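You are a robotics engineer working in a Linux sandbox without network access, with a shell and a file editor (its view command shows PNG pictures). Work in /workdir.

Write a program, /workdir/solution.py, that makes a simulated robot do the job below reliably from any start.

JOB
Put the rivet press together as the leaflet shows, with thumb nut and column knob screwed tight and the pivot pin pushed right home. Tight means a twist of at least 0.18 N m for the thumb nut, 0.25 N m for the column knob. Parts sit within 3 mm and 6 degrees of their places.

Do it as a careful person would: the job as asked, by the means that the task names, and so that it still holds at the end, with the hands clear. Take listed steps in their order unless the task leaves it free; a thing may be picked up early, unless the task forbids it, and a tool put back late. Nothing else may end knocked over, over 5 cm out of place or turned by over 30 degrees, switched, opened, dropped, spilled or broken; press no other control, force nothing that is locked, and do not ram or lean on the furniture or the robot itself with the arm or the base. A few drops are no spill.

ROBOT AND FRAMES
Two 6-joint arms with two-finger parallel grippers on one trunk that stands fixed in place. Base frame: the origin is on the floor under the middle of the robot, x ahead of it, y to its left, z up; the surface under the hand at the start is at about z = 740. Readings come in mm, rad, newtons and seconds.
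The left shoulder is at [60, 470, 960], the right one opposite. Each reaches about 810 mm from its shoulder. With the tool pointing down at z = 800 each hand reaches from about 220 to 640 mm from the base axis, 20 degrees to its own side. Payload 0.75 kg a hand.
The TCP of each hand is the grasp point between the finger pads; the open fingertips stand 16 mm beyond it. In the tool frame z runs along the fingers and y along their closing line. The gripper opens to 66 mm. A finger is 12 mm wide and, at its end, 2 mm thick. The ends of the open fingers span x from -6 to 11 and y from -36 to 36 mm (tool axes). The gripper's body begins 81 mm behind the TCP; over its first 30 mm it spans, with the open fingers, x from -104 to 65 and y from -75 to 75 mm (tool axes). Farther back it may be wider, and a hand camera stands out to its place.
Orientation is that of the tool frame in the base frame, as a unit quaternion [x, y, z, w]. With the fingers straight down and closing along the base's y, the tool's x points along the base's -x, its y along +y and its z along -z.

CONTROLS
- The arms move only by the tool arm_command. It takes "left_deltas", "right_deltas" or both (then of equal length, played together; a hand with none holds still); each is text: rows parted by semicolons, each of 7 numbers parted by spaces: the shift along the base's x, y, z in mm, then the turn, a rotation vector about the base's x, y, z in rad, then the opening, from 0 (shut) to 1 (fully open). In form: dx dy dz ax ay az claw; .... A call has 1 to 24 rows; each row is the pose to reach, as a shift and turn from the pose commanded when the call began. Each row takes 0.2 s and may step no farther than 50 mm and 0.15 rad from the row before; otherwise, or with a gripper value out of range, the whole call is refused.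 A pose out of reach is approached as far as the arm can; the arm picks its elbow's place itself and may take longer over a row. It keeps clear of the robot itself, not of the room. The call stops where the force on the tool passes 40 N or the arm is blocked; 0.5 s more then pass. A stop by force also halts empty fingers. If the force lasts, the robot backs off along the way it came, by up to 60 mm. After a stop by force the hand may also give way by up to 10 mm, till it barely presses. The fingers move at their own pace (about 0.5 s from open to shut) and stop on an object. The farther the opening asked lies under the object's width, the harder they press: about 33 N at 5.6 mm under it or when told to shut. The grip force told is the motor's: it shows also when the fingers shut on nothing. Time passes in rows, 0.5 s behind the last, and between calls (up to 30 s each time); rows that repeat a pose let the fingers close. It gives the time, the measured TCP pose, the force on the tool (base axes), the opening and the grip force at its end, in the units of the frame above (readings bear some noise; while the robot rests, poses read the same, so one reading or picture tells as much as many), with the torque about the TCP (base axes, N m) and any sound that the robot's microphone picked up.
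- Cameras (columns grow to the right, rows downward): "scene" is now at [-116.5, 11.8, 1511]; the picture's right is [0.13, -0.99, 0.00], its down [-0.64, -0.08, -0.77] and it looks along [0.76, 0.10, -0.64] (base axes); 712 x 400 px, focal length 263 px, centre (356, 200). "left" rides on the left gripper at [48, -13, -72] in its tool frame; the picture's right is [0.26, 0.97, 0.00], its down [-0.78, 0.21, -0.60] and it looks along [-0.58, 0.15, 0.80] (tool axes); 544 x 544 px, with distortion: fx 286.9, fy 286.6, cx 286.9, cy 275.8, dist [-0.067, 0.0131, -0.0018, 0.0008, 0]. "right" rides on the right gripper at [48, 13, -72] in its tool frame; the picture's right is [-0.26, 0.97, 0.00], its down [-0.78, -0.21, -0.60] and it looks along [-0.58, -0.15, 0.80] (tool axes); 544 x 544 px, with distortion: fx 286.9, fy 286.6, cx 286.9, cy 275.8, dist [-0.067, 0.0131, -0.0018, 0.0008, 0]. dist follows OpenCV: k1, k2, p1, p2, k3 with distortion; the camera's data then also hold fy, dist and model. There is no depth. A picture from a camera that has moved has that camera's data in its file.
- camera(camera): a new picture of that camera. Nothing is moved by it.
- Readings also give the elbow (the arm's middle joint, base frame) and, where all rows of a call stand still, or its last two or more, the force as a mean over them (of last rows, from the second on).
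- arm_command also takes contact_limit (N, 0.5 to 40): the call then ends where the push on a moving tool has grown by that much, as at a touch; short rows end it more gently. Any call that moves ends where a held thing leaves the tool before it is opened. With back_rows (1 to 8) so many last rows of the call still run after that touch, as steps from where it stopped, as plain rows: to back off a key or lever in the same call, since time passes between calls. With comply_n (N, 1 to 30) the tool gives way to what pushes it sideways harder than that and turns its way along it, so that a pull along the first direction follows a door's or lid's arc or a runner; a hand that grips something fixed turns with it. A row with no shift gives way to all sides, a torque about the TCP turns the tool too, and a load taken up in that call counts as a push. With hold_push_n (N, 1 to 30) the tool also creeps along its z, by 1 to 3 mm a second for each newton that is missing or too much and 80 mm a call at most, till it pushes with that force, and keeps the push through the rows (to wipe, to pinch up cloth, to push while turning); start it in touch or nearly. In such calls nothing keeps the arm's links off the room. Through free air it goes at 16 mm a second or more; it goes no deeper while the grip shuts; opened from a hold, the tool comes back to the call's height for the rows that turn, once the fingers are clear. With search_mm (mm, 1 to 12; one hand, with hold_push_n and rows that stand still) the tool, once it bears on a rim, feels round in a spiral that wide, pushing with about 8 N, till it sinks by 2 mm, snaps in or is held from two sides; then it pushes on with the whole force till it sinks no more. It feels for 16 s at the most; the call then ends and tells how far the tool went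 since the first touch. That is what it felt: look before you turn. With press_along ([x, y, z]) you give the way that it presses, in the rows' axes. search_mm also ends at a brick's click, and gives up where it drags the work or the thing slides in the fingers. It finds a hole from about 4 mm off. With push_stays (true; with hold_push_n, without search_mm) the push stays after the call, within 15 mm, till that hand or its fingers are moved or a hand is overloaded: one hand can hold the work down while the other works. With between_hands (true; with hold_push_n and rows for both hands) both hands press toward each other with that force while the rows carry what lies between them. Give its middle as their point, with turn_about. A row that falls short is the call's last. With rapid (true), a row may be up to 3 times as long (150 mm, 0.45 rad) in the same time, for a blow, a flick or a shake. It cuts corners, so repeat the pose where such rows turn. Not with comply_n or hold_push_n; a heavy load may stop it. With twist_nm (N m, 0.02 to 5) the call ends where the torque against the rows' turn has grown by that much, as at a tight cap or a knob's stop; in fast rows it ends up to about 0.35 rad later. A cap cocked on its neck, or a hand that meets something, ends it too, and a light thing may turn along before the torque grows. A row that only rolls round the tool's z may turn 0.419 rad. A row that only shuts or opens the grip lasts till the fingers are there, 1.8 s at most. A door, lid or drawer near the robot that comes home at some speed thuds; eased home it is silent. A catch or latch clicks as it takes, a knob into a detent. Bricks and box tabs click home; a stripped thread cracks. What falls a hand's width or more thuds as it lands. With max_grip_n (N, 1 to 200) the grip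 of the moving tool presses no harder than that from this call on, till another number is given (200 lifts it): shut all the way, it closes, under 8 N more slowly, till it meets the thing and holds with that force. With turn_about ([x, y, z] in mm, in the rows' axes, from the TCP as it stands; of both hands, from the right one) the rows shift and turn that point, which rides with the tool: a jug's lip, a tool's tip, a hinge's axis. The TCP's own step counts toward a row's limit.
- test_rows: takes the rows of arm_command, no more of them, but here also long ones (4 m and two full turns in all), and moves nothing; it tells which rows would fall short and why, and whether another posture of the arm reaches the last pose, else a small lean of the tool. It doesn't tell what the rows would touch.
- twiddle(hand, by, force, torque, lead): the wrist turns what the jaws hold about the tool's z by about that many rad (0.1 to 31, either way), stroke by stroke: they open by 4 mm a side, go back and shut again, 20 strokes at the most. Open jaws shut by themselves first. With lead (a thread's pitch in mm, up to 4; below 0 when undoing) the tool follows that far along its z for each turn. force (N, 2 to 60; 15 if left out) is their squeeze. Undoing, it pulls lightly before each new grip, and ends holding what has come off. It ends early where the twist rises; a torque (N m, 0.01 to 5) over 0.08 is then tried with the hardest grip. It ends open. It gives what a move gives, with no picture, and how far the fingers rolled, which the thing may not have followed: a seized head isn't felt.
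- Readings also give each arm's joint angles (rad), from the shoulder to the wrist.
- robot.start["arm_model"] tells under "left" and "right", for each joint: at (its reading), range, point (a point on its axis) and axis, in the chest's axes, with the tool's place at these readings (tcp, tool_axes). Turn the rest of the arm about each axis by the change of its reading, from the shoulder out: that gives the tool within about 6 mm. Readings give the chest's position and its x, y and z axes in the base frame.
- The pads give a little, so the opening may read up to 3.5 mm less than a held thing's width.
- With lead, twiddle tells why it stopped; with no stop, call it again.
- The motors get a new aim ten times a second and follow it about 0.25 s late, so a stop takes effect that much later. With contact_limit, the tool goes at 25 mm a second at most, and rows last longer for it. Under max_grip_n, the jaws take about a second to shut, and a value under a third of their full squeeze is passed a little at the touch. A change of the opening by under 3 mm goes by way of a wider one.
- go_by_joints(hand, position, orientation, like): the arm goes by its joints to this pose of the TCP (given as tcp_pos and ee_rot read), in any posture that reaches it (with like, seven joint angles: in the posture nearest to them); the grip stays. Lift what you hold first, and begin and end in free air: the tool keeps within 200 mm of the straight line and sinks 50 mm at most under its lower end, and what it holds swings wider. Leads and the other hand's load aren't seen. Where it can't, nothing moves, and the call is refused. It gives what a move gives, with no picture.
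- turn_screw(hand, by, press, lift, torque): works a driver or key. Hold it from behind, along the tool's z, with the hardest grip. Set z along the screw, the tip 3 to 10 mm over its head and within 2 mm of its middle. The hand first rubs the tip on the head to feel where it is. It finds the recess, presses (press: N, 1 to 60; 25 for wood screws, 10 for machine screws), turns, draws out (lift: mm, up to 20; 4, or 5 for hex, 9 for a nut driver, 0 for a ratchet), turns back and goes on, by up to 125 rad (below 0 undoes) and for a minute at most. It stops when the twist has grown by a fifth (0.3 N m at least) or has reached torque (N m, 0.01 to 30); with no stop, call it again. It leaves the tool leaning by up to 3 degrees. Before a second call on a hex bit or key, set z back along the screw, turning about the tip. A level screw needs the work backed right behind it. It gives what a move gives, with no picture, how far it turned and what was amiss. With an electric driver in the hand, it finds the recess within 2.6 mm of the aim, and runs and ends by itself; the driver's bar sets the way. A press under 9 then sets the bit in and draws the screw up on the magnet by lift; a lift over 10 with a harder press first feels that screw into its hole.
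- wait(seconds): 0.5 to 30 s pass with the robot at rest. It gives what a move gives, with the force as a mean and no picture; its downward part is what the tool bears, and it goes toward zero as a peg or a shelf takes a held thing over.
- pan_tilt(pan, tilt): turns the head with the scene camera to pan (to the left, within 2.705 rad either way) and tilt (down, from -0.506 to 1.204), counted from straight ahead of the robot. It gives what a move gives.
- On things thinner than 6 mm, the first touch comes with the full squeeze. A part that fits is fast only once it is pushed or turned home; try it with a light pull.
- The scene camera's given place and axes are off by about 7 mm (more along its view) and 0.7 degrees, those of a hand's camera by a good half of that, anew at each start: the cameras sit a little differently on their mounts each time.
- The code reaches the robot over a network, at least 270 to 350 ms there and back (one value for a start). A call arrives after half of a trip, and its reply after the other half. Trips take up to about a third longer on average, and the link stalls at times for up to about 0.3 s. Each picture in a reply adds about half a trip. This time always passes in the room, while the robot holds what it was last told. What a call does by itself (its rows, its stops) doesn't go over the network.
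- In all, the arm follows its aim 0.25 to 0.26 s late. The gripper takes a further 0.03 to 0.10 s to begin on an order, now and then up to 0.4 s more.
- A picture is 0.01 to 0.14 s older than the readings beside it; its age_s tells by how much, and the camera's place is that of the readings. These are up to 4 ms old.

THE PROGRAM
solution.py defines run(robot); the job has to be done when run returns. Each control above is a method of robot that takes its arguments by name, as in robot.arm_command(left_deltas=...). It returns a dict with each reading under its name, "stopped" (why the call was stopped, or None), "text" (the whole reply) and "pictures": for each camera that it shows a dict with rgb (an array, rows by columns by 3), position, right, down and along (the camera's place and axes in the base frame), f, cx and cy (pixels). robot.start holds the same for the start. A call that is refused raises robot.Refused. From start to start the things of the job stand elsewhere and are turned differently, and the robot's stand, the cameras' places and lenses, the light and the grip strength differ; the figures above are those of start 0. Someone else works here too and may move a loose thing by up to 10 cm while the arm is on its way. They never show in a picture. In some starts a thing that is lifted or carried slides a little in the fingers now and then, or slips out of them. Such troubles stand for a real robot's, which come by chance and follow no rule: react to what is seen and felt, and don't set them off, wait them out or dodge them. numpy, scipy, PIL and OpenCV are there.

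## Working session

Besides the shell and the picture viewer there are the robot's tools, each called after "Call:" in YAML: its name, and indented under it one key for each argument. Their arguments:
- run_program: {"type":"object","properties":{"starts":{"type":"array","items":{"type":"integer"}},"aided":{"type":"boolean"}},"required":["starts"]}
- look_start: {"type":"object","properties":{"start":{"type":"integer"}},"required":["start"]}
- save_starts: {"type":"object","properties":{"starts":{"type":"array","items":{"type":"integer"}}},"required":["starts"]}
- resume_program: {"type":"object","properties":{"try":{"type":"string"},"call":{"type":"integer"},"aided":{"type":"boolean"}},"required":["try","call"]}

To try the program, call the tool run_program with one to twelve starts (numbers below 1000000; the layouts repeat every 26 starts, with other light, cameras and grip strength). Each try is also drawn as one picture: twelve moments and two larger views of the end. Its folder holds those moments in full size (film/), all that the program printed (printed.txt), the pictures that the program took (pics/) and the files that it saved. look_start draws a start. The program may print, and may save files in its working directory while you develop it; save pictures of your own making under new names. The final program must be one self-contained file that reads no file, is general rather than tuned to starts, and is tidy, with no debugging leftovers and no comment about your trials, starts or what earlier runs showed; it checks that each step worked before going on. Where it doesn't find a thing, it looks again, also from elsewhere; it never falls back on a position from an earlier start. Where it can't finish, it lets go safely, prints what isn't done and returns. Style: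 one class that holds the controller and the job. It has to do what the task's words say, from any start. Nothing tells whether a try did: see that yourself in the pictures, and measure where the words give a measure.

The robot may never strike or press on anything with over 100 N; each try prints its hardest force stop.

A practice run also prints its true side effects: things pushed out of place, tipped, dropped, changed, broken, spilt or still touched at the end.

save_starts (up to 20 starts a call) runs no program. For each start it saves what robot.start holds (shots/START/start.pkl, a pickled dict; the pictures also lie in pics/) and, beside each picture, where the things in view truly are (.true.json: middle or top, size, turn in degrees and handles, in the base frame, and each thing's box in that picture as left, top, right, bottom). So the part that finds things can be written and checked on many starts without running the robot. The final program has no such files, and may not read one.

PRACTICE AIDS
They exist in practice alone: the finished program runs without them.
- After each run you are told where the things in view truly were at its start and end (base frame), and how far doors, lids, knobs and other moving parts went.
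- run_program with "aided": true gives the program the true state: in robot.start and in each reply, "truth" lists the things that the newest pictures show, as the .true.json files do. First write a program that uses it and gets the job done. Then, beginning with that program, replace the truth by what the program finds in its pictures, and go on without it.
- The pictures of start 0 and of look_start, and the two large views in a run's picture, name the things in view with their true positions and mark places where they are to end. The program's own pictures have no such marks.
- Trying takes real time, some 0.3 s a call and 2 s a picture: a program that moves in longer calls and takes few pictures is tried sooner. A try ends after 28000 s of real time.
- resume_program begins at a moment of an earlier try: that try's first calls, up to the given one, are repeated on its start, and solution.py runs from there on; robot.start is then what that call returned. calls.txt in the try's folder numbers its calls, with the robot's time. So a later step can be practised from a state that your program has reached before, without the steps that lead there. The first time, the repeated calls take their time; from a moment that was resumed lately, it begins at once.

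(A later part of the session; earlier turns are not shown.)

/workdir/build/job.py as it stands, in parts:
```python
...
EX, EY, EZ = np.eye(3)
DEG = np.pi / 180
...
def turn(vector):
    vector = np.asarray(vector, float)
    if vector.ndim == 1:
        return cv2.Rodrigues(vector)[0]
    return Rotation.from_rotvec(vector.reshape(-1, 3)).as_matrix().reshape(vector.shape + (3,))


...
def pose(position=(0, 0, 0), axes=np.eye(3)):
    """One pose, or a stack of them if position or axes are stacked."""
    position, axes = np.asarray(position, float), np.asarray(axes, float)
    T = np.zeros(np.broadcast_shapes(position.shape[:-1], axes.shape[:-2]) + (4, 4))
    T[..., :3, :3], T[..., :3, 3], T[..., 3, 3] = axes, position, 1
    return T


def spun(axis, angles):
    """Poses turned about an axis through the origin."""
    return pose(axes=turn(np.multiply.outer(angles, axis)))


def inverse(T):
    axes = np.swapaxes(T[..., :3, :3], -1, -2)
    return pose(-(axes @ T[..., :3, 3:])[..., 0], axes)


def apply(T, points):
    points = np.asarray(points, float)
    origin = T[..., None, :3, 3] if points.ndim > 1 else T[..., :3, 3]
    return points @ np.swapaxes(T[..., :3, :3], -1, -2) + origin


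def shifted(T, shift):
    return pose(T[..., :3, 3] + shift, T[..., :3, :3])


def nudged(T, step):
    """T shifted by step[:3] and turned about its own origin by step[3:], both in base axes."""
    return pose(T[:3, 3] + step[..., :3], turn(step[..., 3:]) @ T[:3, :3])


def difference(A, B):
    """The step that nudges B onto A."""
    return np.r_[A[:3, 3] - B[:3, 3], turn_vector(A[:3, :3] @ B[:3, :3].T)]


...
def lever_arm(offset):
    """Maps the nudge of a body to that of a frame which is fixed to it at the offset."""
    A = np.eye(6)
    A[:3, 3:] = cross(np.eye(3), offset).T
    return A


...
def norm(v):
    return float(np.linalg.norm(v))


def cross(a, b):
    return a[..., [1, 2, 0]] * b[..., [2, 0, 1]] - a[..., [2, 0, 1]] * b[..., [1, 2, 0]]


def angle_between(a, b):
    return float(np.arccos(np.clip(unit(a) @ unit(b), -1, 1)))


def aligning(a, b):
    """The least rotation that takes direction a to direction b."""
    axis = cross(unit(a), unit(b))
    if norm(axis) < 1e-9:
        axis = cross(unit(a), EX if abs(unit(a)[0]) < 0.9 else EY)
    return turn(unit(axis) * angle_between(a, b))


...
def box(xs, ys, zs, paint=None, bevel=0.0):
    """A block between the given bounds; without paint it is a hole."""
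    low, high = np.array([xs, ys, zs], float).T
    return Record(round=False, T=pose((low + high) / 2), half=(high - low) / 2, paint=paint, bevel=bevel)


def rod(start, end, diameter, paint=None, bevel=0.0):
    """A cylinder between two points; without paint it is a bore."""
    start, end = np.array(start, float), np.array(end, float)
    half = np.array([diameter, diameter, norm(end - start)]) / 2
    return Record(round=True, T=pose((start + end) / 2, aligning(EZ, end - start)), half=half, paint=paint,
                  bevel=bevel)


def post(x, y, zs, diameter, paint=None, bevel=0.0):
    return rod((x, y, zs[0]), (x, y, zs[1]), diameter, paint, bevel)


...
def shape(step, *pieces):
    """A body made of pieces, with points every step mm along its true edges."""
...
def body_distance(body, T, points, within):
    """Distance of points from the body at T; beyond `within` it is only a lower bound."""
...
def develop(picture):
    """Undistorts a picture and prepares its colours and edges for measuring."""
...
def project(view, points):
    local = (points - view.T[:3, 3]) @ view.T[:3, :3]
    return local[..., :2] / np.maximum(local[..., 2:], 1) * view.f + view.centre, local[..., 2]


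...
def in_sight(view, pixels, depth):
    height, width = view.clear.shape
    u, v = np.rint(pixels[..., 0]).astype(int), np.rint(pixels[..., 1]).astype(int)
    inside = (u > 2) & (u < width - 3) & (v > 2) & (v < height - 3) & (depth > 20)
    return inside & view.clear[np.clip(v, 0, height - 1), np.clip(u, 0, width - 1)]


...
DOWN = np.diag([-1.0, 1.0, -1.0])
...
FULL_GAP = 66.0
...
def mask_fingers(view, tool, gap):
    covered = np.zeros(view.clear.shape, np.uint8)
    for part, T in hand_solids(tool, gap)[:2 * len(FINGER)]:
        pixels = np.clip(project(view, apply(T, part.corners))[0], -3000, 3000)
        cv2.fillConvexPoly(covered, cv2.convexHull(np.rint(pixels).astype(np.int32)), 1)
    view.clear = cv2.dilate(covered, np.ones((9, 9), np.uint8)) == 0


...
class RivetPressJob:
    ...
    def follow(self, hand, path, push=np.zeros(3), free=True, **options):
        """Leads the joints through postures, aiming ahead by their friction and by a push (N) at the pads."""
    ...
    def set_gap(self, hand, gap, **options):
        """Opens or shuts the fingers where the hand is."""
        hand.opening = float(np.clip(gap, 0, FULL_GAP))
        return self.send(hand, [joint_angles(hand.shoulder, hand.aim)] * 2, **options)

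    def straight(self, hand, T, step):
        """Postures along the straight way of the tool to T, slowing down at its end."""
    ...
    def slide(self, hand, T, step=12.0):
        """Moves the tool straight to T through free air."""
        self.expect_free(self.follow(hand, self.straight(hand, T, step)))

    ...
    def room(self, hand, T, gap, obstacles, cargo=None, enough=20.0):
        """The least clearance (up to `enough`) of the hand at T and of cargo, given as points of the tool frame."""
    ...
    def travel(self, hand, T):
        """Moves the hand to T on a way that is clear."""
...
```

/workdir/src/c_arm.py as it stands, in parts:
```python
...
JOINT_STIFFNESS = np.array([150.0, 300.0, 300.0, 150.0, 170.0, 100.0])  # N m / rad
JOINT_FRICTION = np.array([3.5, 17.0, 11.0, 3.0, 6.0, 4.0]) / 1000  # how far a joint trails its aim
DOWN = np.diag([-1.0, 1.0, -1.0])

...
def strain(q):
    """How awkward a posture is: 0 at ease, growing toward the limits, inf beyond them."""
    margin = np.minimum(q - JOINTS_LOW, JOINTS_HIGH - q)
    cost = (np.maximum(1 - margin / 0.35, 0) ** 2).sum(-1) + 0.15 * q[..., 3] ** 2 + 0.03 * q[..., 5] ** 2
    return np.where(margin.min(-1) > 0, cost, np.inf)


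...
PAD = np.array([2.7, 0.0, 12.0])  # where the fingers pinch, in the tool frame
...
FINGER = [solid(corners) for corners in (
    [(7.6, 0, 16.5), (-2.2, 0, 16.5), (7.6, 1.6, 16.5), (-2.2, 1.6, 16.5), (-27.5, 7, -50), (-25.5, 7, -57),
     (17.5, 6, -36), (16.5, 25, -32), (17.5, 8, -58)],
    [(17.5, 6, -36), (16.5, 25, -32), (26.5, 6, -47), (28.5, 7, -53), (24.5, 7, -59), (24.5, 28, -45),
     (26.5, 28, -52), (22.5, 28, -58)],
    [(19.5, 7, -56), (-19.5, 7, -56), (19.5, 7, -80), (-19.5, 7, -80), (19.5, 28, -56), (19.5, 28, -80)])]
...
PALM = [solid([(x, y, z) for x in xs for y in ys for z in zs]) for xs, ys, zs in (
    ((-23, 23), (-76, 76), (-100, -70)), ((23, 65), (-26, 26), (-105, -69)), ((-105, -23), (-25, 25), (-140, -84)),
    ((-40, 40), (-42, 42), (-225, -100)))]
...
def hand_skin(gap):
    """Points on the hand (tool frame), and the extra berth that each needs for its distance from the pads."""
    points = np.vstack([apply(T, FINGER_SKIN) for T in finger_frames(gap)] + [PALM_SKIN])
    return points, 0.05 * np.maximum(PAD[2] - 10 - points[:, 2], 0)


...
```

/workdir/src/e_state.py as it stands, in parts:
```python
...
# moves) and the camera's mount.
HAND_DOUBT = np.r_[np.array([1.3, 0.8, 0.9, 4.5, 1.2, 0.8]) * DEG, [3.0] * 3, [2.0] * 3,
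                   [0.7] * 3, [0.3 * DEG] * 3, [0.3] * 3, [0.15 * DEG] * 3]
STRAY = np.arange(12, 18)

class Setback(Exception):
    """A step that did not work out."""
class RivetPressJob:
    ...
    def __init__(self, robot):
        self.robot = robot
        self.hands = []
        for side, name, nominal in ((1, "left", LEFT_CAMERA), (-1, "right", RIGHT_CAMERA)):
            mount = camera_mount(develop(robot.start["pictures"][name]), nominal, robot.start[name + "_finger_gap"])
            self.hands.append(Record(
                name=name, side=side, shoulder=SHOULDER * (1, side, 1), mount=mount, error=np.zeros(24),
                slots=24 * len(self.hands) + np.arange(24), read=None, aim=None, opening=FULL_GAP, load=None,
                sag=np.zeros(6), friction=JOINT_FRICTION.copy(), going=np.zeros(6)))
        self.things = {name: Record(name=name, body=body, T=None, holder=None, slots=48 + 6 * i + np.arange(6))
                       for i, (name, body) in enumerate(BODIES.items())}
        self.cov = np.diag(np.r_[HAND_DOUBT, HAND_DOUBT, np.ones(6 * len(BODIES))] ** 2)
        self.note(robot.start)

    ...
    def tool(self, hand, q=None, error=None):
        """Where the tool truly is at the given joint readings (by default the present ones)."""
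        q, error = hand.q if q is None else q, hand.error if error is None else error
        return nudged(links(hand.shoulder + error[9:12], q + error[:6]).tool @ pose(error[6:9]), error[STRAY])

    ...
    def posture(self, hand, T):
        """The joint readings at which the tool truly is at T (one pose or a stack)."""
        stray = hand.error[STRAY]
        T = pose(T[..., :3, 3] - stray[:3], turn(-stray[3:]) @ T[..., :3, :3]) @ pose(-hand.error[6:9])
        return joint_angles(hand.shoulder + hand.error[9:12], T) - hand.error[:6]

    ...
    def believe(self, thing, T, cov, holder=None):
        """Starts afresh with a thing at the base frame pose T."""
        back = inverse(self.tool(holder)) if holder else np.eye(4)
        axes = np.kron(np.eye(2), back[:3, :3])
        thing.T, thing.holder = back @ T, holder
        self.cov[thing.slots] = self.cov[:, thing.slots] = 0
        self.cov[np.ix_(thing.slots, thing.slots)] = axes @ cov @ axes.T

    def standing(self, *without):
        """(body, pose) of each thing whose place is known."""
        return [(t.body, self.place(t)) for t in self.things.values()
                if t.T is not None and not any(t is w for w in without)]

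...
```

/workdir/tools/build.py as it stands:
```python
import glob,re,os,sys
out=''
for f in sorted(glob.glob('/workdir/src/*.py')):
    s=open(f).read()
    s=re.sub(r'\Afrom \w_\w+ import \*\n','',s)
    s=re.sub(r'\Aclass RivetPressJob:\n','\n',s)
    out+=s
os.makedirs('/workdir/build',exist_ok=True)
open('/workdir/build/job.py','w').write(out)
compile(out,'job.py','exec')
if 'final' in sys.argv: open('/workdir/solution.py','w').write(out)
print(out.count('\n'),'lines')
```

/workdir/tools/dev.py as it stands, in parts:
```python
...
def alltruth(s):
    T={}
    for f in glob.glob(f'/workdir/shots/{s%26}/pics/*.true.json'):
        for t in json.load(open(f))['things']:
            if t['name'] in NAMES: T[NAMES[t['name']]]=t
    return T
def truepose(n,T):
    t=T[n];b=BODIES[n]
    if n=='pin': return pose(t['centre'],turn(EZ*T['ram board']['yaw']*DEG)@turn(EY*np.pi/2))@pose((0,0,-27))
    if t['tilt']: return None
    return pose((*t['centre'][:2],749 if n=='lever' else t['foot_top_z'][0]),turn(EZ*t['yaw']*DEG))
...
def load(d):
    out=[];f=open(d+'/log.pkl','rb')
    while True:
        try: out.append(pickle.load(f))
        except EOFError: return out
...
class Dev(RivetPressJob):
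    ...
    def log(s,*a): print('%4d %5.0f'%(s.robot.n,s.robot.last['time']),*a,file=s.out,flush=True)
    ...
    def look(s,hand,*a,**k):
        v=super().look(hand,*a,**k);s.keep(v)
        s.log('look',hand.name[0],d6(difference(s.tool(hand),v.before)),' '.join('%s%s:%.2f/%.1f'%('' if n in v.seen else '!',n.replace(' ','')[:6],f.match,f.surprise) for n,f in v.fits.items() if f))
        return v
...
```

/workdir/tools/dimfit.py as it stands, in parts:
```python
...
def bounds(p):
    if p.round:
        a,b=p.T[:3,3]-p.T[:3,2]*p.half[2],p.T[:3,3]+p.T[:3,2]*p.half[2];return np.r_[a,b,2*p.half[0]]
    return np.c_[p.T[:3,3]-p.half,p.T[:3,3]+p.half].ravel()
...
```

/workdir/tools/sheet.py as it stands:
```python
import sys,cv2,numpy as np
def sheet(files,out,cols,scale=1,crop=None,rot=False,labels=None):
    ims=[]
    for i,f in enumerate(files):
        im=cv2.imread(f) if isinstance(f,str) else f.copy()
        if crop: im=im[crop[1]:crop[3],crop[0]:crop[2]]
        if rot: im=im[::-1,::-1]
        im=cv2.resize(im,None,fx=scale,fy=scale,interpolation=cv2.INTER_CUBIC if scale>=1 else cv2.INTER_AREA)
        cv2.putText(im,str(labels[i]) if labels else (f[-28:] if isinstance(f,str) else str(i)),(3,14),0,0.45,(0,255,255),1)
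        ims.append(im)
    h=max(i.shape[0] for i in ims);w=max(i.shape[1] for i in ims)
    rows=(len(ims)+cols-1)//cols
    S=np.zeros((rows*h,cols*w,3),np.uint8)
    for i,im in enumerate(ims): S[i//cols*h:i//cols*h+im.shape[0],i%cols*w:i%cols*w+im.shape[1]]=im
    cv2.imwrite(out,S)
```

View /workdir/v/a.png

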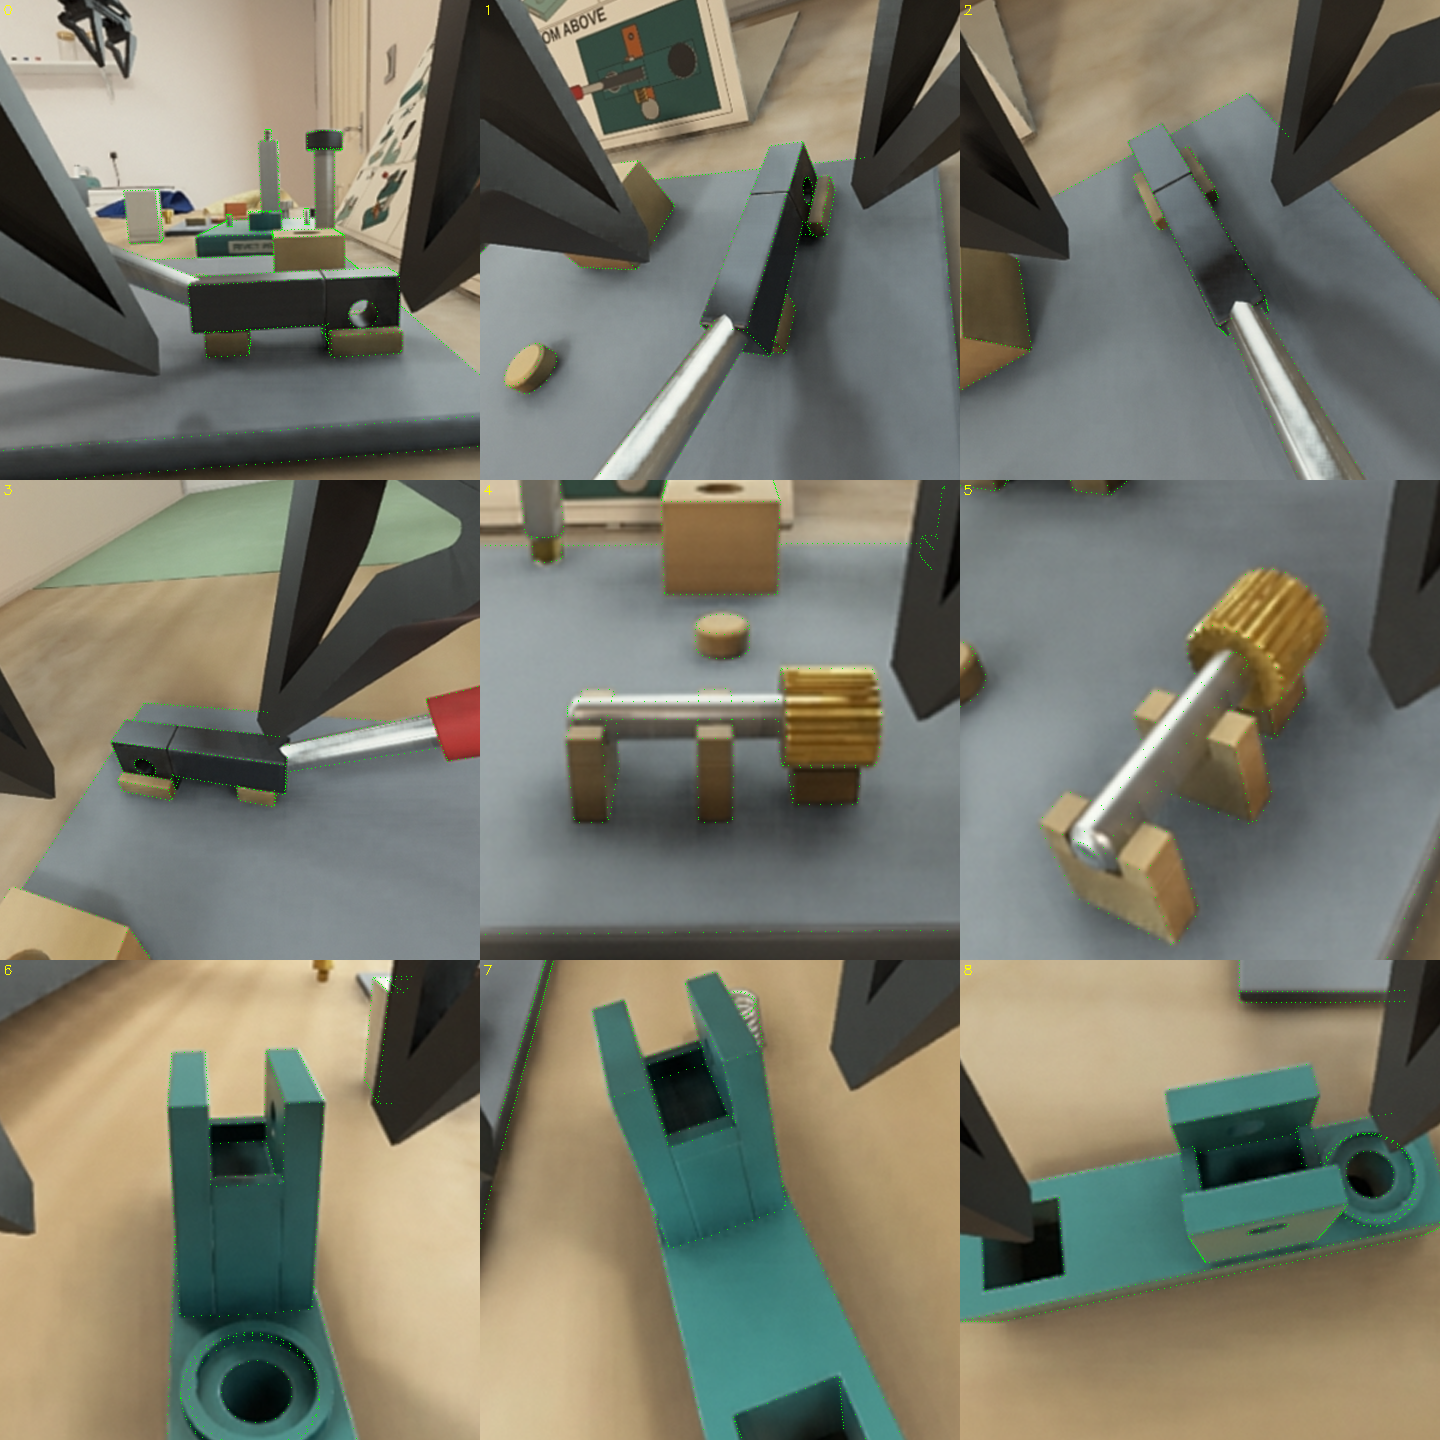

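```bash
cd /workdir; cat > src/d_parts.py <<'E'
from c_arm import *


# ---------------------------------------------------------------- the press

TABLE = 740.0
BOARD = 8.8
PLATFORM = shape(200, box((-200, 190), (-650, 650), (TABLE, 840), "black"))

BODIES = {
    "foot": shape(5, box((-60, 60), (-90, 90), (0, 22), "teal", 2), box((-11, 11), (44, 66), (22, 116), "steel", 1),
                  post(0, 55, (116, 130), 7.8, "steel", 1), post(0, -50, (22, 40), 32, "teal", 0.3),
                  post(0, -50, (22, 40), 12.4), post(-42, -5, (22, 35), 6, "steel", 1),
                  post(42, -5, (22, 40), 5.8, "steel", 1)),
    "die board": shape(8, box((-125, 125), (-100, 100), (0, BOARD), "board", 0.5),
                       box((35, 65), (-80, -50), (BOARD, 20), "wood"),
                       box((-80, -40), (-69, -56), (BOARD, 17), "wood"),
                       post(50, 0, (BOARD, 17), 5, "wood"), post(50, 60, (BOARD, 17), 7, "wood")),
    "ram board": shape(8, box((-125, 125), (-100, 100), (0, BOARD), "board", 0.5),
                       box((-28, 8), (42, 78), (BOARD, 39), "wood"), post(-10, 0, (BOARD, 17), 14, "wood", 1),
                       box((62.5, 67.5), (59, 82.5), (BOARD, 16.5), "wood"),
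                       box((82.5, 87.5), (59, 82.5), (BOARD, 16.5), "wood"),
                       box((68, 82), (18, 32), (BOARD, 17), "wood"), box((2, 14), (-69, -61), (BOARD, 16.5), "wood"),
                       box((-37, -31), (-74, -56), (BOARD, 26), "wood"),
                       box((-15, -9), (-74, -56), (BOARD, 26), "wood")),
    "die": shape(2, post(0, 0, (0, 14), 11.6, "brass", 0.5), post(0, 0, (14, 28), 22, "brass", 0.7)),
    "guide": shape(3, box((-53, 53), (-8, 14), (0, 8), "orange"), box((-22, 22), (-14, -8), (0, 32), "orange", 0.5),
                   post(-42, 3, (0, 8), 7), post(42, 3, (0, 8), 7)),
    "thumb nut": shape(2, post(0, 0, (0, 24), 14, "steel"), post(0, 0, (24, 36), 26.5, "steel")),
    "spacer": shape(3, box((-18, 18), (-18, 18), (0, 64), "steel"), box((-11.4, 11.4), (-11.4, 11.4), (0, 64))),
    "head": shape(4, box((-18, 18), (-73, 73), (0, 32), "teal"), box((-11.4, 11.4), (41.1, 63.9), (0, 32)),
                  box((-16, -7.8), (-31.7, 1.1), (32, 87.3), "teal"), box((7.8, 16), (-31.7, 1.1), (32, 87.3), "teal"),
                  box((-7.8, 7.8), (-31.7, 1.1), (32, 68.3), "teal"), box((-7.8, 7.8), (-28.2, -2.4), (63, 68.3)),
                  post(0, -52.5, (32, 35), 30.7, "teal"), post(0, -52.5, (32, 35), 24.7),
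                  post(0, -52.5, (0, 32), 14.6), rod((-16, -15.3, 75.3), (16, -15.3, 75.3), 9)),
    "knob": shape(2.5, post(0, 0, (0, 14), 29.6, "black"), post(0, 0, (14, 30), 37.3, "black")),
    "spring": shape(2, post(0, 0, (0.5, 26), 21, "steel", 1), post(0, 0, (0.5, 26), 17)),
    "ram": shape(2.5, post(0, 0, (0, 9), 10.5, "brass"), post(0, 0, (9, 78), 13.8, "steel", 0.5),
                 post(0, 0, (78, 90), 24.5, "black", 1)),
    "lever": shape(3, box((-6.9, 6.9), (59, 83), (0, 24), "black"), box((-6.8, 6.8), (14.4, 59), (8.2, 24), "black"),
                   rod((0, 15.4, 20), (0, -25.5, 40), 9.4, "steel"), rod((0, -25, 40), (0, -77.5, 67), 17.8, "red"),
                   rod((-6.9, 71, 12), (6.9, 71, 12), 9)),
    "pin": shape(2, post(0, 0, (0, 38), 7.8, "steel", 1), post(0, 0, (38, 54), 17.4, "brass")),
}

# Turns that leave a part as it is.
UNIQUE = pose()[None]
ROUND = spun(EZ, np.arange(24) * np.pi / 12)


def reversible(turns, height):
    return np.vstack([turns, turns @ pose(height * EZ, turn(EX * np.pi))])


def leaning(*degrees):
    """The upward direction, in its own frame, of a round part whose axis leans that much."""
    return [turn(EY * angle * DEG) @ EZ for angle in degrees]


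def part(on, seat, depth, pinches, twins, rests, way=EZ, twist=None):
    """A part's seat on another, how deep it goes in from `way`, where it is pinched and how it can rest.

    A pinch is (point, closing axis, width, cost); a rest is the part's own direction that points up.
    """
    return Record(on=on, seat=seat, depth=depth, pinches=pinches, twins=twins, rests=rests, way=way, twist=twist)


# The parts in the order of the leaflet.
PARTS = {
    "die": part("foot", pose((0, -50, 26)), 14, [((0, 0, 22.5), EX, 22, 0)], ROUND, leaning(0, 90, 180)),
    "guide": part("foot", pose((0, -8, 22)), 18,
                  [((0, -11, 22), EY, 6, 0), ((0, -11, 22), EX, 44, 0.4), ((0, -11, 7), EX, 44, 1.5)],
                  UNIQUE, [EZ, EY, -EY]),
    "thumb nut": part("foot", pose((42, -5, 30)), 10, [((0, 0, 31), EX, 26.5, 0)], ROUND, leaning(0, 75, 90, 180),
                      twist=0.18),
    "spacer": part("foot", pose((0, 55, 22)), 108, [((0, 0, 48), EX, 36, 0), ((0, 0, 34), EX, 36, 0.2)],
                   reversible(ROUND[::6], 64), [EZ, EX]),
    "head": part("foot", pose((0, 2.5, 86)), 44, [((0, -7, 52), EX, 32, 0), ((0, -15.3, 48), EY, 32.8, 1)],
                 UNIQUE, [EZ, EX, -EX]),
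    "knob": part("foot", pose((0, 55, 118)), 12, [((0, 0, 22), EX, 37.3, 0)], ROUND, leaning(0, 75, 90, 180),
                 twist=0.25),
    "spring": part("head", pose((0, -52.5, 32)), 3, [((0, 0, 17), EX, 21, 0)], reversible(ROUND, 26.5), leaning(0, 90)),
    "ram": part("head", pose((0, -52.5, -19)), 78, [((0, 0, 85), EX, 24.5, 0), ((0, 0, 62), EX, 13.8, 0.5)],
                ROUND, leaning(0, 86, 180)),
    "lever": part("head", pose((0, -86.3, 63.3)), 24, [((0, 30, 18), EX, 13.6, 0)], UNIQUE, [EZ, EX, -EX]),
    "pin": part("head", pose((-22, -15.3, 75.3), turn(EY * np.pi / 2)), 38, [((0, 0, 47), EX, 17.4, 0)], ROUND,
                leaning(90, 83, 180), way=EX),
}
SPARE = 14.0  # how much wider than a part the fingers are opened around it
RUN_UP = 40.0  # how far the hand stands back before it takes a part


def resting(body, up, yaws=0.0):
    """Poses of a body that rests on z = 0 with its middle over the origin and `up` pointing up."""
    T = pose(axes=aligning(up, EZ))
    return spun(EZ, yaws) @ shifted(T, -np.r_[apply(T, body.middle)[:2], apply(T, body.point)[:, 2].min()])


def grips_of(body, pinches):
    """The tool poses, in a body's frame, in which the hand can come, pinch it and touch it nowhere else."""
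    rows = []
    for point, axis, width, cost in pinches:
        shut, wide = hand_skin(width)[0], hand_skin(width + SPARE)[0]
        swept = np.vstack([wide - back * EZ for back in np.linspace(0, RUN_UP, 6)])
        for side in (1, -1):
            first = np.array([cross(side * axis, -EZ), side * axis, -EZ]).T
            for pitch in np.arange(-180, 180, 10) * DEG:
                T = pose(point, first @ turn(EY * pitch)) @ pose(-PAD)
                if (body_distance(body, T=pose(), points=apply(T, shut), within=3).min() > -0.6
                        and body_distance(body, T=pose(), points=apply(T, swept), within=5).min() > 3):
                    rows.append((T, width, cost, abs(pitch) < 1e-6))
    return Record(**dict(zip(("T", "width", "cost", "axial"), map(np.array, zip(*rows)))))
E
sed -i 's/body_distance(body, T=pose(), points=apply(T, shut), within=3)/body_distance(body, pose(), apply(T, shut), 3)/; s/body_distance(body, T=pose(), points=apply(T, swept), within=5)/body_distance(body, pose(), apply(T, swept), 5)/' src/d_parts.py
python3 tools/build.py; python3 - <<'E'
import sys;sys.path[:0]=['/workdir/tools']
from dev import *
for n,p in PARTS.items():
    t=time.time();g=grips_of(BODIES[n],p.pinches);print(n,len(g.T),np.unique(g.width,return_counts=True),g.axial.sum(),'%.2f'%(time.time()-t))
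print(len(hand_skin(20)[0]))
E
```

```text
1073 lines
die 72 (array([22]), array([72])) 2 0.08
guide 77 (array([ 6, 44]), array([32, 45])) 4 0.14
thumb nut 72 (array([26.5]), array([72])) 2 0.08
spacer 144 (array([36]), array([144])) 4 0.15
head 91 (array([32. , 32.8]), array([55, 36])) 4 0.19
knob 72 (array([37.3]), array([72])) 2 0.08
spring 72 (array([21]), array([72])) 2 0.07
ram 114 (array([13.8, 24.5]), array([50, 64])) 2 0.16
lever 58 (array([13.6]), array([58])) 2 0.09
pin 72 (array([17.4]), array([72])) 2 0.08
956
```

```bash
cd /workdir; cat > src/h_plan.py <<'E'
class RivetPressJob:
    # ------------------------------------------------------------ choosing grips

    def seat(self, thing):
        part = PARTS[thing.name]
        return self.things[part.on].T @ part.seat

    def way_out(self, thing):
        """The direction, in the base frame, from which a part goes onto its seat."""
        part = PARTS[thing.name]
        return self.things[part.on].T[:3, :3] @ part.way

    def spots(self, thing, reserved):
        """Free places on the table, well apart, with what their closeness to other things costs."""
        grid = np.array([(x, y, TABLE) for x in range(270, 521, 25) for y in range(-400, 401, 25)])
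        free = np.min([body_distance(body, T, grid + 5 * EZ, 200) for body, T in self.standing(thing) + reserved], 0)
        free -= np.sort(thing.body.bounds.half)[1]
        chosen = []
        for i in np.argsort(-free.clip(max=80) + 0.02 * np.abs(grid[:, 1])):
            if free[i] > 20 and all(norm(grid[i] - grid[k]) > 70 for k in chosen):
                chosen.append(i)
        return [(grid[i], 1 - min(free[i], 80) / 80) for i in chosen]

    def stages(self, thing, rests, reserved=(), count=30):
        """Places where a part could be put down between two grips."""
        yaws = np.arange(12) * np.pi / 6
        stages = []
        for spot, cost in self.spots(thing, list(reserved))[:count]:
            for up in rests:
                alike = len(PARTS[thing.name].twins) > 20 and abs(up[2]) > 0.99
                stages += [Record(T=T, way=RUN_UP * EZ, cost=cost + angle_between(up, EZ), reserved=list(reserved))
                           for T in shifted(resting(thing.body, up, yaws[:1] if alike else yaws), spot)]
        return stages

    def awkwardness(self, thing, stop):
        """What it costs each hand, with each grip and turn, to hold a part at a stop; crowding is not counted."""
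        grips = self.grips[thing.name]
        poses = stop.T @ PARTS[thing.name].twins @ grips.T[:, None]
        corners = np.vstack([s.corners for s in PALM[:3]] + [FINGER[0].corners])
        able = (poses[..., 2, :3] @ corners.T).min(-1) + poses[..., 2, 3] > TABLE + 1
        able &= poses[..., 2, 2] < 0.2
        cost = np.full((2,) + able.shape, np.inf)
        poses = poses[able]
        poses = np.stack([poses, shifted(poses, stop.way), poses @ pose(-RUN_UP * EZ)])
        for k, hand in enumerate(self.hands if able.any() else ()):
            cost[k, able] = strain(self.posture(hand, poses)).max(0) + 0.5 * (1 + poses[0, :, 2, 2])
        return cost

    def crowding(self, hand, thing, stop, grip, twin):
        """What the things around cost a hand that holds a part at a stop; inf if they are in the way."""
        grips = self.grips[thing.name]
        T = stop.T @ PARTS[thing.name].twins[twin] @ grips.T[grip]
        obstacles = Record(bodies=self.standing(thing) + [(PLATFORM, pose())], arm=None)
        least = 10.0
        for place in (T, T @ pose(-RUN_UP / 2 * EZ), T @ pose(-RUN_UP * EZ), shifted(T, stop.way)):
            least = self.room(hand, place, grips.width[grip] + SPARE, obstacles, enough=least)
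            if least < 1.2:
                return np.inf
        if stop.reserved is not None:
            skin = apply(stop.T, thing.body.skin)
            if min(body_distance(body, T, skin, 12).min() for body, T in obstacles.bodies + stop.reserved) < 12:
                return np.inf
        return 2 * (1 - least / 10) ** 2

    def cheapest_legs(self, thing, stops, ends, axial=False):
        """The cheapest chain of carries from the first stop to one of the ends, as a list of legs, or None.

        Only the grips on the chain that is best so far are tested against the things around.
        """
        grips, part = self.grips[thing.name], PARTS[thing.name]
        cost = np.array([self.awkwardness(thing, stop) for stop in stops])
        if axial:
            cost[np.ix_(ends, range(2), ~grips.axial)] = np.inf
        best, tested = cost.min(-1), set()
        finish = np.where(np.isin(np.arange(len(stops)), ends), 0, np.inf)
        toll = np.array([np.inf] + [stop.cost for stop in stops[1:]])
        for _ in range(4000):
            value, choices = finish, []
            for _ in range(4 if len(stops) > len(ends) + 1 else 1):
                onward = best + (toll + value)[:, None, None]
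                total = (best + onward.min(0) + grips.cost + 2.5).reshape(len(stops), -1)
                choices.append((total.argmin(1), onward.argmin(0).ravel()))
                value = np.minimum(finish, total.min(1))
            if not np.isfinite(value[0]):
                return None
            legs, at, changed = [], 0, False
            while at not in ends:
                picks, targets = choices.pop()
                k, grip = divmod(picks[at], len(grips.T))
                pair = at, targets[picks[at]]
                twins = [cost[i, k, grip].argmin() for i in pair]
                legs.append(Record(hand=self.hands[k], grip=grips.T[grip], width=grips.width[grip], cost=value[0],
                                   twin=part.twins[twins[0]], stop=stops[pair[1]], turn=part.twins[twins[1]]))
                for i, twin in zip(pair, twins):
                    if (i, k, grip, twin) not in tested:
                        tested.add((i, k, grip, twin))
                        cost[i, k, grip, twin] += self.crowding(self.hands[k], thing, stops[i], grip, twin)
                        best[i, k, grip], changed = cost[i, k, grip].min(), True
                at = pair[1]
            if not changed:
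                return legs
        return None

    def plan(self, thing):
        """The carries that bring a part to its seat: one if that is good enough, else by way of the table."""
        part = PARTS[thing.name]
        stops = [Record(T=thing.T, way=RUN_UP * EZ, reserved=None),
                 Record(T=self.seat(thing), way=(part.depth + 25) * self.way_out(thing), cost=0.0, reserved=None)]
        legs = self.cheapest_legs(thing, stops, [1], part.twist)
        if not legs or legs[0].cost > 7.5:
            stops += self.stages(thing, part.rests[:1])
            legs = self.cheapest_legs(thing, stops, [1], part.twist)
        legs = legs or self.cheapest_legs(thing, stops + self.stages(thing, part.rests[1:], count=6), [1], part.twist)
        if not legs:
            raise Setback("no grip brings it to its place")
        return legs
E
python3 - <<'E'
import re
s=open('/workdir/src/e_state.py').read()
s=s.replace("np.array([1.3, 0.8, 0.9, 4.5, 1.2, 0.8]) * DEG, [3.0] * 3,","np.array([1.3, 0.8, 0.9, 4.5, 2.0, 2.5]) * DEG, [3.0, 2.0, 6.0],")
s=s.replace("sag=np.zeros(6),","sag=JOINT_SAG.copy(),")
s=s.replace("        self.cov = np.diag(np.r_[HAND","        self.grips = {name: grips_of(BODIES[name], part.pinches) for name, part in PARTS.items()}\n        self.cov = np.diag(np.r_[HAND")
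open('/workdir/src/e_state.py','w').write(s)
s=open('/workdir/src/c_arm.py').read()
s=s.replace("JOINT_FRICTION = np.array([3.5, 17.0, 11.0, 3.0, 6.0, 4.0]) / 1000  # how far a joint trails its aim\n","JOINT_FRICTION = np.array([3.0, 19.0, 9.0, 3.0, 4.5, 4.0]) / 1000  # how far a joint trails its aim\nJOINT_SAG = np.array([0.0, -18.0, -6.0, 0.0, -3.0, 0.0]) / 1000  # how far its aim has to lead it against its weight\n")
open('/workdir/src/c_arm.py','w').write(s)
E
cat >> tools/dev.py <<'E'
def oddpose(n,T):
    """rough pose of a tilted thing from its truth (offline planning tests only)"""
    t=T[n];b=BODIES[n]
    if t['tilt']<30: return pose((*t['centre'][:2],t['foot_top_z'][0]+4),turn(EZ*t['yaw']*DEG))
    up={'guide':EY,'head':EX,'spacer':EX}.get(n,leaning(t['tilt'])[0])
    if n=='head' and t['tilt']<70: return pose((*t['centre'][:2],740),turn(EZ*t['yaw']*DEG))
    return shifted(resting(b,up,t['yaw']*DEG),(*t['centre'][:2],max(t['foot_top_z'][0],740)))
class Fake:
    def __init__(s,n): s.start=pickle.load(open(f'/workdir/shots/{n%26}/start.pkl','rb'))
def offline(n,cls=RivetPressJob):
    j=cls(Fake(n));T=alltruth(n)
    for k in T:
        P=truepose(k,T);j.believe(j.things[k],oddpose(k,T) if P is None else P,np.eye(6)*1e-4)
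    return j
def legtext(l):
    T=l.stop.T@l.turn@l.grip
    return '%s w%.0f ->(%.0f,%.0f) up%.0f tilt%.0f'%(l.hand.name[0],l.width,*l.stop.T[:2,3],angle_between(l.stop.T[:3,2],EZ)/DEG,angle_between(T[:3,2],-EZ)/DEG)
E
python3 tools/build.py; cat > /tmp/p1.py <<'E'
import sys;sys.path[:0]=['/workdir/tools']
from dev import *
for s in map(int,sys.argv[1:]):
    j=offline(s)
    for n in PARTS:
        t=time.time();th=j.things[n]
        try:
            L=j.plan(th);print(s,n,'%.1f'%L[0].cost,'pick tilt %.0f'%(angle_between((th.T@L[0].twin@L[0].grip)[:3,2],-EZ)/DEG),' | '.join(map(legtext,L)),'%.1fs'%(time.time()-t))
        except Setback as e: print(s,n,'FAIL',e,'%.1fs'%(time.time()-t))
        th.T=j.seat(th)
E
python3 /tmp/p1.py 10 20 24
```

```text
1191 lines
10 die 3.1 pick tilt 0 l w22 ->(347,95) up0 tilt0 1.5s
10 guide 3.2 pick tilt 10 l w44 ->(385,76) up0 tilt10 0.1s
10 thumb nut 2.5 pick tilt 0 l w26 ->(368,37) up0 tilt0 0.0s
10 spacer 2.6 pick tilt 10 l w36 ->(441,47) up0 tilt10 0.0s
10 head 4.3 pick tilt 40 l w33 ->(394,71) up0 tilt40 0.0s
10 knob 3.0 pick tilt 0 l w37 ->(441,47) up0 tilt0 0.0s
10 spring 3.7 pick tilt 40 r w21 ->(347,95) up0 tilt40 0.5s
10 ram 4.0 pick tilt 60 r w24 ->(347,95) up0 tilt60 0.2s
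10 lever 6.0 pick tilt 10 r w14 ->(270,-76) up0 tilt10 | l w14 ->(317,110) up0 tilt0 0.2s
10 pin 3.7 pick tilt 20 r w17 ->(391,97) up90 tilt20 0.4s
20 die 3.3 pick tilt 10 l w22 ->(396,136) up0 tilt10 1.2s
20 guide 3.1 pick tilt 10 l w44 ->(402,178) up0 tilt10 0.1s
20 thumb nut 2.5 pick tilt 0 l w26 ->(444,175) up0 tilt0 0.0s
20 spacer 3.2 pick tilt 40 l w36 ->(411,240) up0 tilt50 0.0s
20 head 2.6 pick tilt 10 l w32 ->(403,188) up0 tilt10 0.0s
20 knob 5.6 pick tilt 30 l w37 ->(295,0) up0 tilt30 | l w37 ->(411,240) up0 tilt0 0.1s
20 spring 2.9 pick tilt 20 l w21 ->(396,136) up0 tilt20 0.2s
20 ram 3.2 pick tilt 30 l w24 ->(396,136) up0 tilt30 0.1s
20 lever 4.1 pick tilt 40 r w14 ->(391,103) up0 tilt40 0.0s
20 pin 9.5 pick tilt 15 r w17 ->(308,23) up90 tilt0 | l w17 ->(379,176) up90 tilt30 7.6s
24 die 3.1 pick tilt 0 l w22 ->(515,171) up0 tilt0 1.0s
24 guide 3.0 pick tilt 10 l w44 ->(475,183) up0 tilt10 0.1s
24 thumb nut FAIL no grip brings it to its place 0.4s
24 spacer 2.5 pick tilt 10 l w36 ->(414,200) up0 tilt10 0.0s
24 head 4.6 pick tilt 30 l w33 ->(465,186) up0 tilt30 0.0s
24 knob 2.8 pick tilt 0 l w37 ->(414,200) up0 tilt0 0.0s
24 spring 4.5 pick tilt 30 l w21 ->(515,171) up0 tilt30 0.6s
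24 ram 3.5 pick tilt 30 l w24 ->(515,171) up0 tilt30 0.2s
24 lever 5.8 pick tilt 20 r w14 ->(295,-1) up0 tilt20 | l w14 ->(548,162) up0 tilt0 0.2s
24 pin 8.8 pick tilt 10 r w17 ->(308,23) up83 tilt3 | l w17 ->(473,160) up90 tilt10 25.0s
```

```bash
cd /workdir; python3 - <<'E'
s=open('/workdir/src/d_parts.py').read()
s=s.replace('''14, [((0, 0, 22.5), EX, 22, 0)], ROUND, leaning(0, 90, 180)),''','''14, [((0, 0, 22.5), EX, 22, 0), ((0, 0, 5), EX, 11.6, 1)], ROUND,
                leaning(0, 90, 180)),''')
s=s.replace('''10, [((0, 0, 31), EX, 26.5, 0)], ROUND, leaning(0, 75, 90, 180),
                      twist=0.18),''','''10, [((0, 0, 31), EX, 26.5, 0), ((0, 0, 12), EX, 14, 1)], ROUND,
                      leaning(0, 75, 90, 180), twist=0.18),''')
open('/workdir/src/d_parts.py','w').write(s)
E
cat > src/i_handle.py <<'E'
class RivetPressJob:
    # ------------------------------------------------------------ taking and putting down

    def pick(self, thing, leg):
        """Takes a part up with the planned grip and measures how it sits in the hand."""
        hand = leg.hand
        thing.T = thing.T @ leg.twin
        hand.opening = min(leg.width + SPARE, FULL_GAP)
        self.travel(hand, thing.T @ leg.grip @ pose(-RUN_UP * EZ))
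        for back, step in ((12, 6), (0, 3)):
            if thing.name not in self.look(hand).seen:
                raise Setback("it is not where it was")
            self.slide(hand, thing.T @ leg.grip @ pose(-back * EZ), step)
        self.set_gap(hand, 0)
        if not leg.width - 4 < hand.gap < leg.width + 3:
            raise Setback("the fingers missed it")
        meant, met = (pose(-PAD) @ inverse(T) for T in (leg.grip, inverse(thing.T) @ self.tool(hand)))
        off = difference(met @ inverse(meant), pose()) * (1, 0, 1, 0, 1, 0)
        pads = self.tool(hand) @ pose(PAD)
        T = pads @ nudged(pose(), off) @ meant
        spread = lever_arm(T[:3, 3] - pads[:3, 3]) @ np.kron(np.eye(2), pads[:3, :3]) * GRIP_DOUBT
        self.believe(thing, T, spread @ spread.T, hand)
        hand.load = thing
        self.slide(hand, shifted(self.tool(hand), RUN_UP * EZ), 6)
        self.check_load(hand)

    def check_load(self, hand):
        if hand.load.name not in self.look(hand).seen:
            raise Setback("it is not in the hand")

    def carrying(self, hand, T):
        """The tool pose that brings the held part to T."""
        return T @ inverse(hand.load.T)

    def release(self, hand, T):
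        """Lets go of the held part, which is expected at T, and draws the hand back."""
        thing = hand.load
        self.set_gap(hand, hand.gap + SPARE)
        self.believe(thing, T, np.diag(np.array([1, 1, 1, 0.02, 0.02, 0.02]) ** 2))
        hand.load = None
        self.slide(hand, self.tool(hand) @ pose(-RUN_UP * EZ), 6)

    def put_down(self, hand, T):
        self.travel(hand, self.carrying(hand, shifted(T, RUN_UP * EZ)))
        self.slide(hand, self.carrying(hand, shifted(T, 8 * EZ)), 8)
        self.check_load(hand)
        self.follow(hand, self.straight(hand, self.carrying(hand, shifted(T, -1.5 * EZ)), 2), free=False)
        self.release(hand, T)
        self.look(hand)
E
sed -i 's/^STRAY = np.arange(12, 18)/STRAY = np.arange(12, 18)\nGRIP_DOUBT = np.array([0.8, 0.4, 0.8, 1.5 * DEG, 3 * DEG, 1.5 * DEG])  # how a part may shift about the pads/' src/e_state.py
python3 tools/build.py; python3 /tmp/p1.py 24 | grep nut
python3 - <<'E'
import sys;sys.path[:0]=['/workdir/tools']
from dev import *
j=offline(10);h=j.hands[0]
# survey candidates: coverage
cells=np.array([(x,y,755) for x in range(280,781,25) for y in range(-500,581,25)],float)
v=develop(j.robot.start['pictures']['left'])
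def cover(h,T):
    v.T=T@h.mount;mask_fingers(v,T,66);px,d=project(v,cells);ok=in_sight(v,px,d)&(np.abs(px-272).max(1)<250)
    return ok*np.clip(400/np.linalg.norm(cells-v.T[:3,3],axis=1),0,1.2)**2
C=[]
for x in (300,360,420,480,540):
  for y in (0,80,160,240,320,400,480):
    for z in (950,1010):
      for yaw in (-90,-60,-30,0,30):
        for p in (-15,0,15,30):
            f=lambda s:pose((x,s*y,z),turn(EZ*s*yaw*DEG)@turn(EY*p*DEG)@DOWN)
            q=j.posture(h,f(1))
            if strain(q)<.6: C.append(((x,y,z,yaw,p),cover(h,f(1))+cover(j.hands[1],f(-1)),q))
print(len(C));S=np.array([c[1] for c in C]);pick=[0]*4
for it in range(16):
    k=it%4;base=sum(S[p] for i,p in enumerate(pick) if i!=k);pick[k]=int(np.argmax(np.log(.2+np.minimum(base+S,3.5)).sum(1)))
for p in pick: print(C[p][0],C[p][2].round(2)/DEG)
print((sum(S[p] for p in pick).reshape(21,-1)[::2,::2]).round(1))
E
```

```text
1242 lines
24 thumb nut 13.3 pick tilt 50 l w14 ->(295,-132) up90 tilt40 | r w26 ->(295,0) up0 tilt50 | l w26 ->(483,224) up0 tilt0 3.6s
1004
(540, 320, 1010, -90, 0) [-17.2  30.4  55.6   0.   94.   72.8]
(540, 480, 1010, -90, 0) [ 1.1 24.6 64.7  0.  90.5 91.1]
(360, 160, 1010, 0, 15) [-41.3  22.3  69.9  -9.7  99.1 -41.8]
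(420, 480, 1010, -90, 0) [ 1.7  0.6 98.5  0.  80.8 91.7]
[[1.7 2.5 2.6 1.6 1.8 1.7 1.8 2.5 2.2 3.1 3.1 3.1 2.2 2.2 3.3 1.7 1.5 2.4 2.5 1.7 1.7 0.4]
 [3.6 3.7 3.7 2.5 3.9 3.9 3.9 3.  2.5 3.5 3.5 3.5 2.5 2.6 2.9 3.8 3.8 1.6 3.6 3.6 2.9 0.4]
 [3.8 3.9 3.9 4.  4.1 4.  4.  3.  3.5 4.5 3.9 4.5 3.5 3.5 2.9 4.  2.9 4.  3.8 3.8 3.8 0.4]
 [3.9 3.2 3.1 3.2 3.  4.9 3.6 3.5 4.3 2.9 2.9 3.9 4.3 3.5 3.6 4.9 4.1 3.1 3.  3.2 3.2 1.9]
 [3.3 3.3 3.1 4.3 5.1 4.9 4.7 4.5 4.3 3.  3.  3.  4.2 4.4 4.6 4.8 5.  4.3 3.  3.2 3.3 1.8]
 [3.2 3.2 3.  5.1 5.  4.8 4.5 4.3 4.1 4.  3.  4.  4.1 4.3 4.5 4.7 4.9 5.1 3.  3.1 3.2 3.1]
 [3.1 3.  4.3 3.9 4.8 4.5 4.3 4.1 3.9 3.8 2.9 3.8 3.9 4.1 4.3 4.5 4.7 3.9 4.3 3.  3.  3. ]
 [2.9 2.8 4.7 3.7 3.7 3.6 4.1 3.9 3.7 3.6 2.8 3.6 3.7 3.9 4.  3.5 3.6 3.7 4.6 2.8 2.8 2.8]
 [2.6 2.5 4.2 3.4 3.4 3.3 3.2 3.6 3.5 3.4 3.9 3.4 3.5 3.6 2.2 3.3 3.3 3.4 4.2 2.5 2.5 1.6]
 [1.5 3.8 3.8 2.8 2.2 3.  2.  2.  2.8 3.1 3.6 3.1 2.8 2.  2.  3.  2.2 2.2 3.7 2.7 1.5 1.5]
 [1.4 1.8 3.4 2.5 2.  2.1 2.1 1.9 1.9 2.  3.  2.  1.9 1.9 1.3 2.  2.  1.9 1.8 1.8 1.7 0.4]]
```

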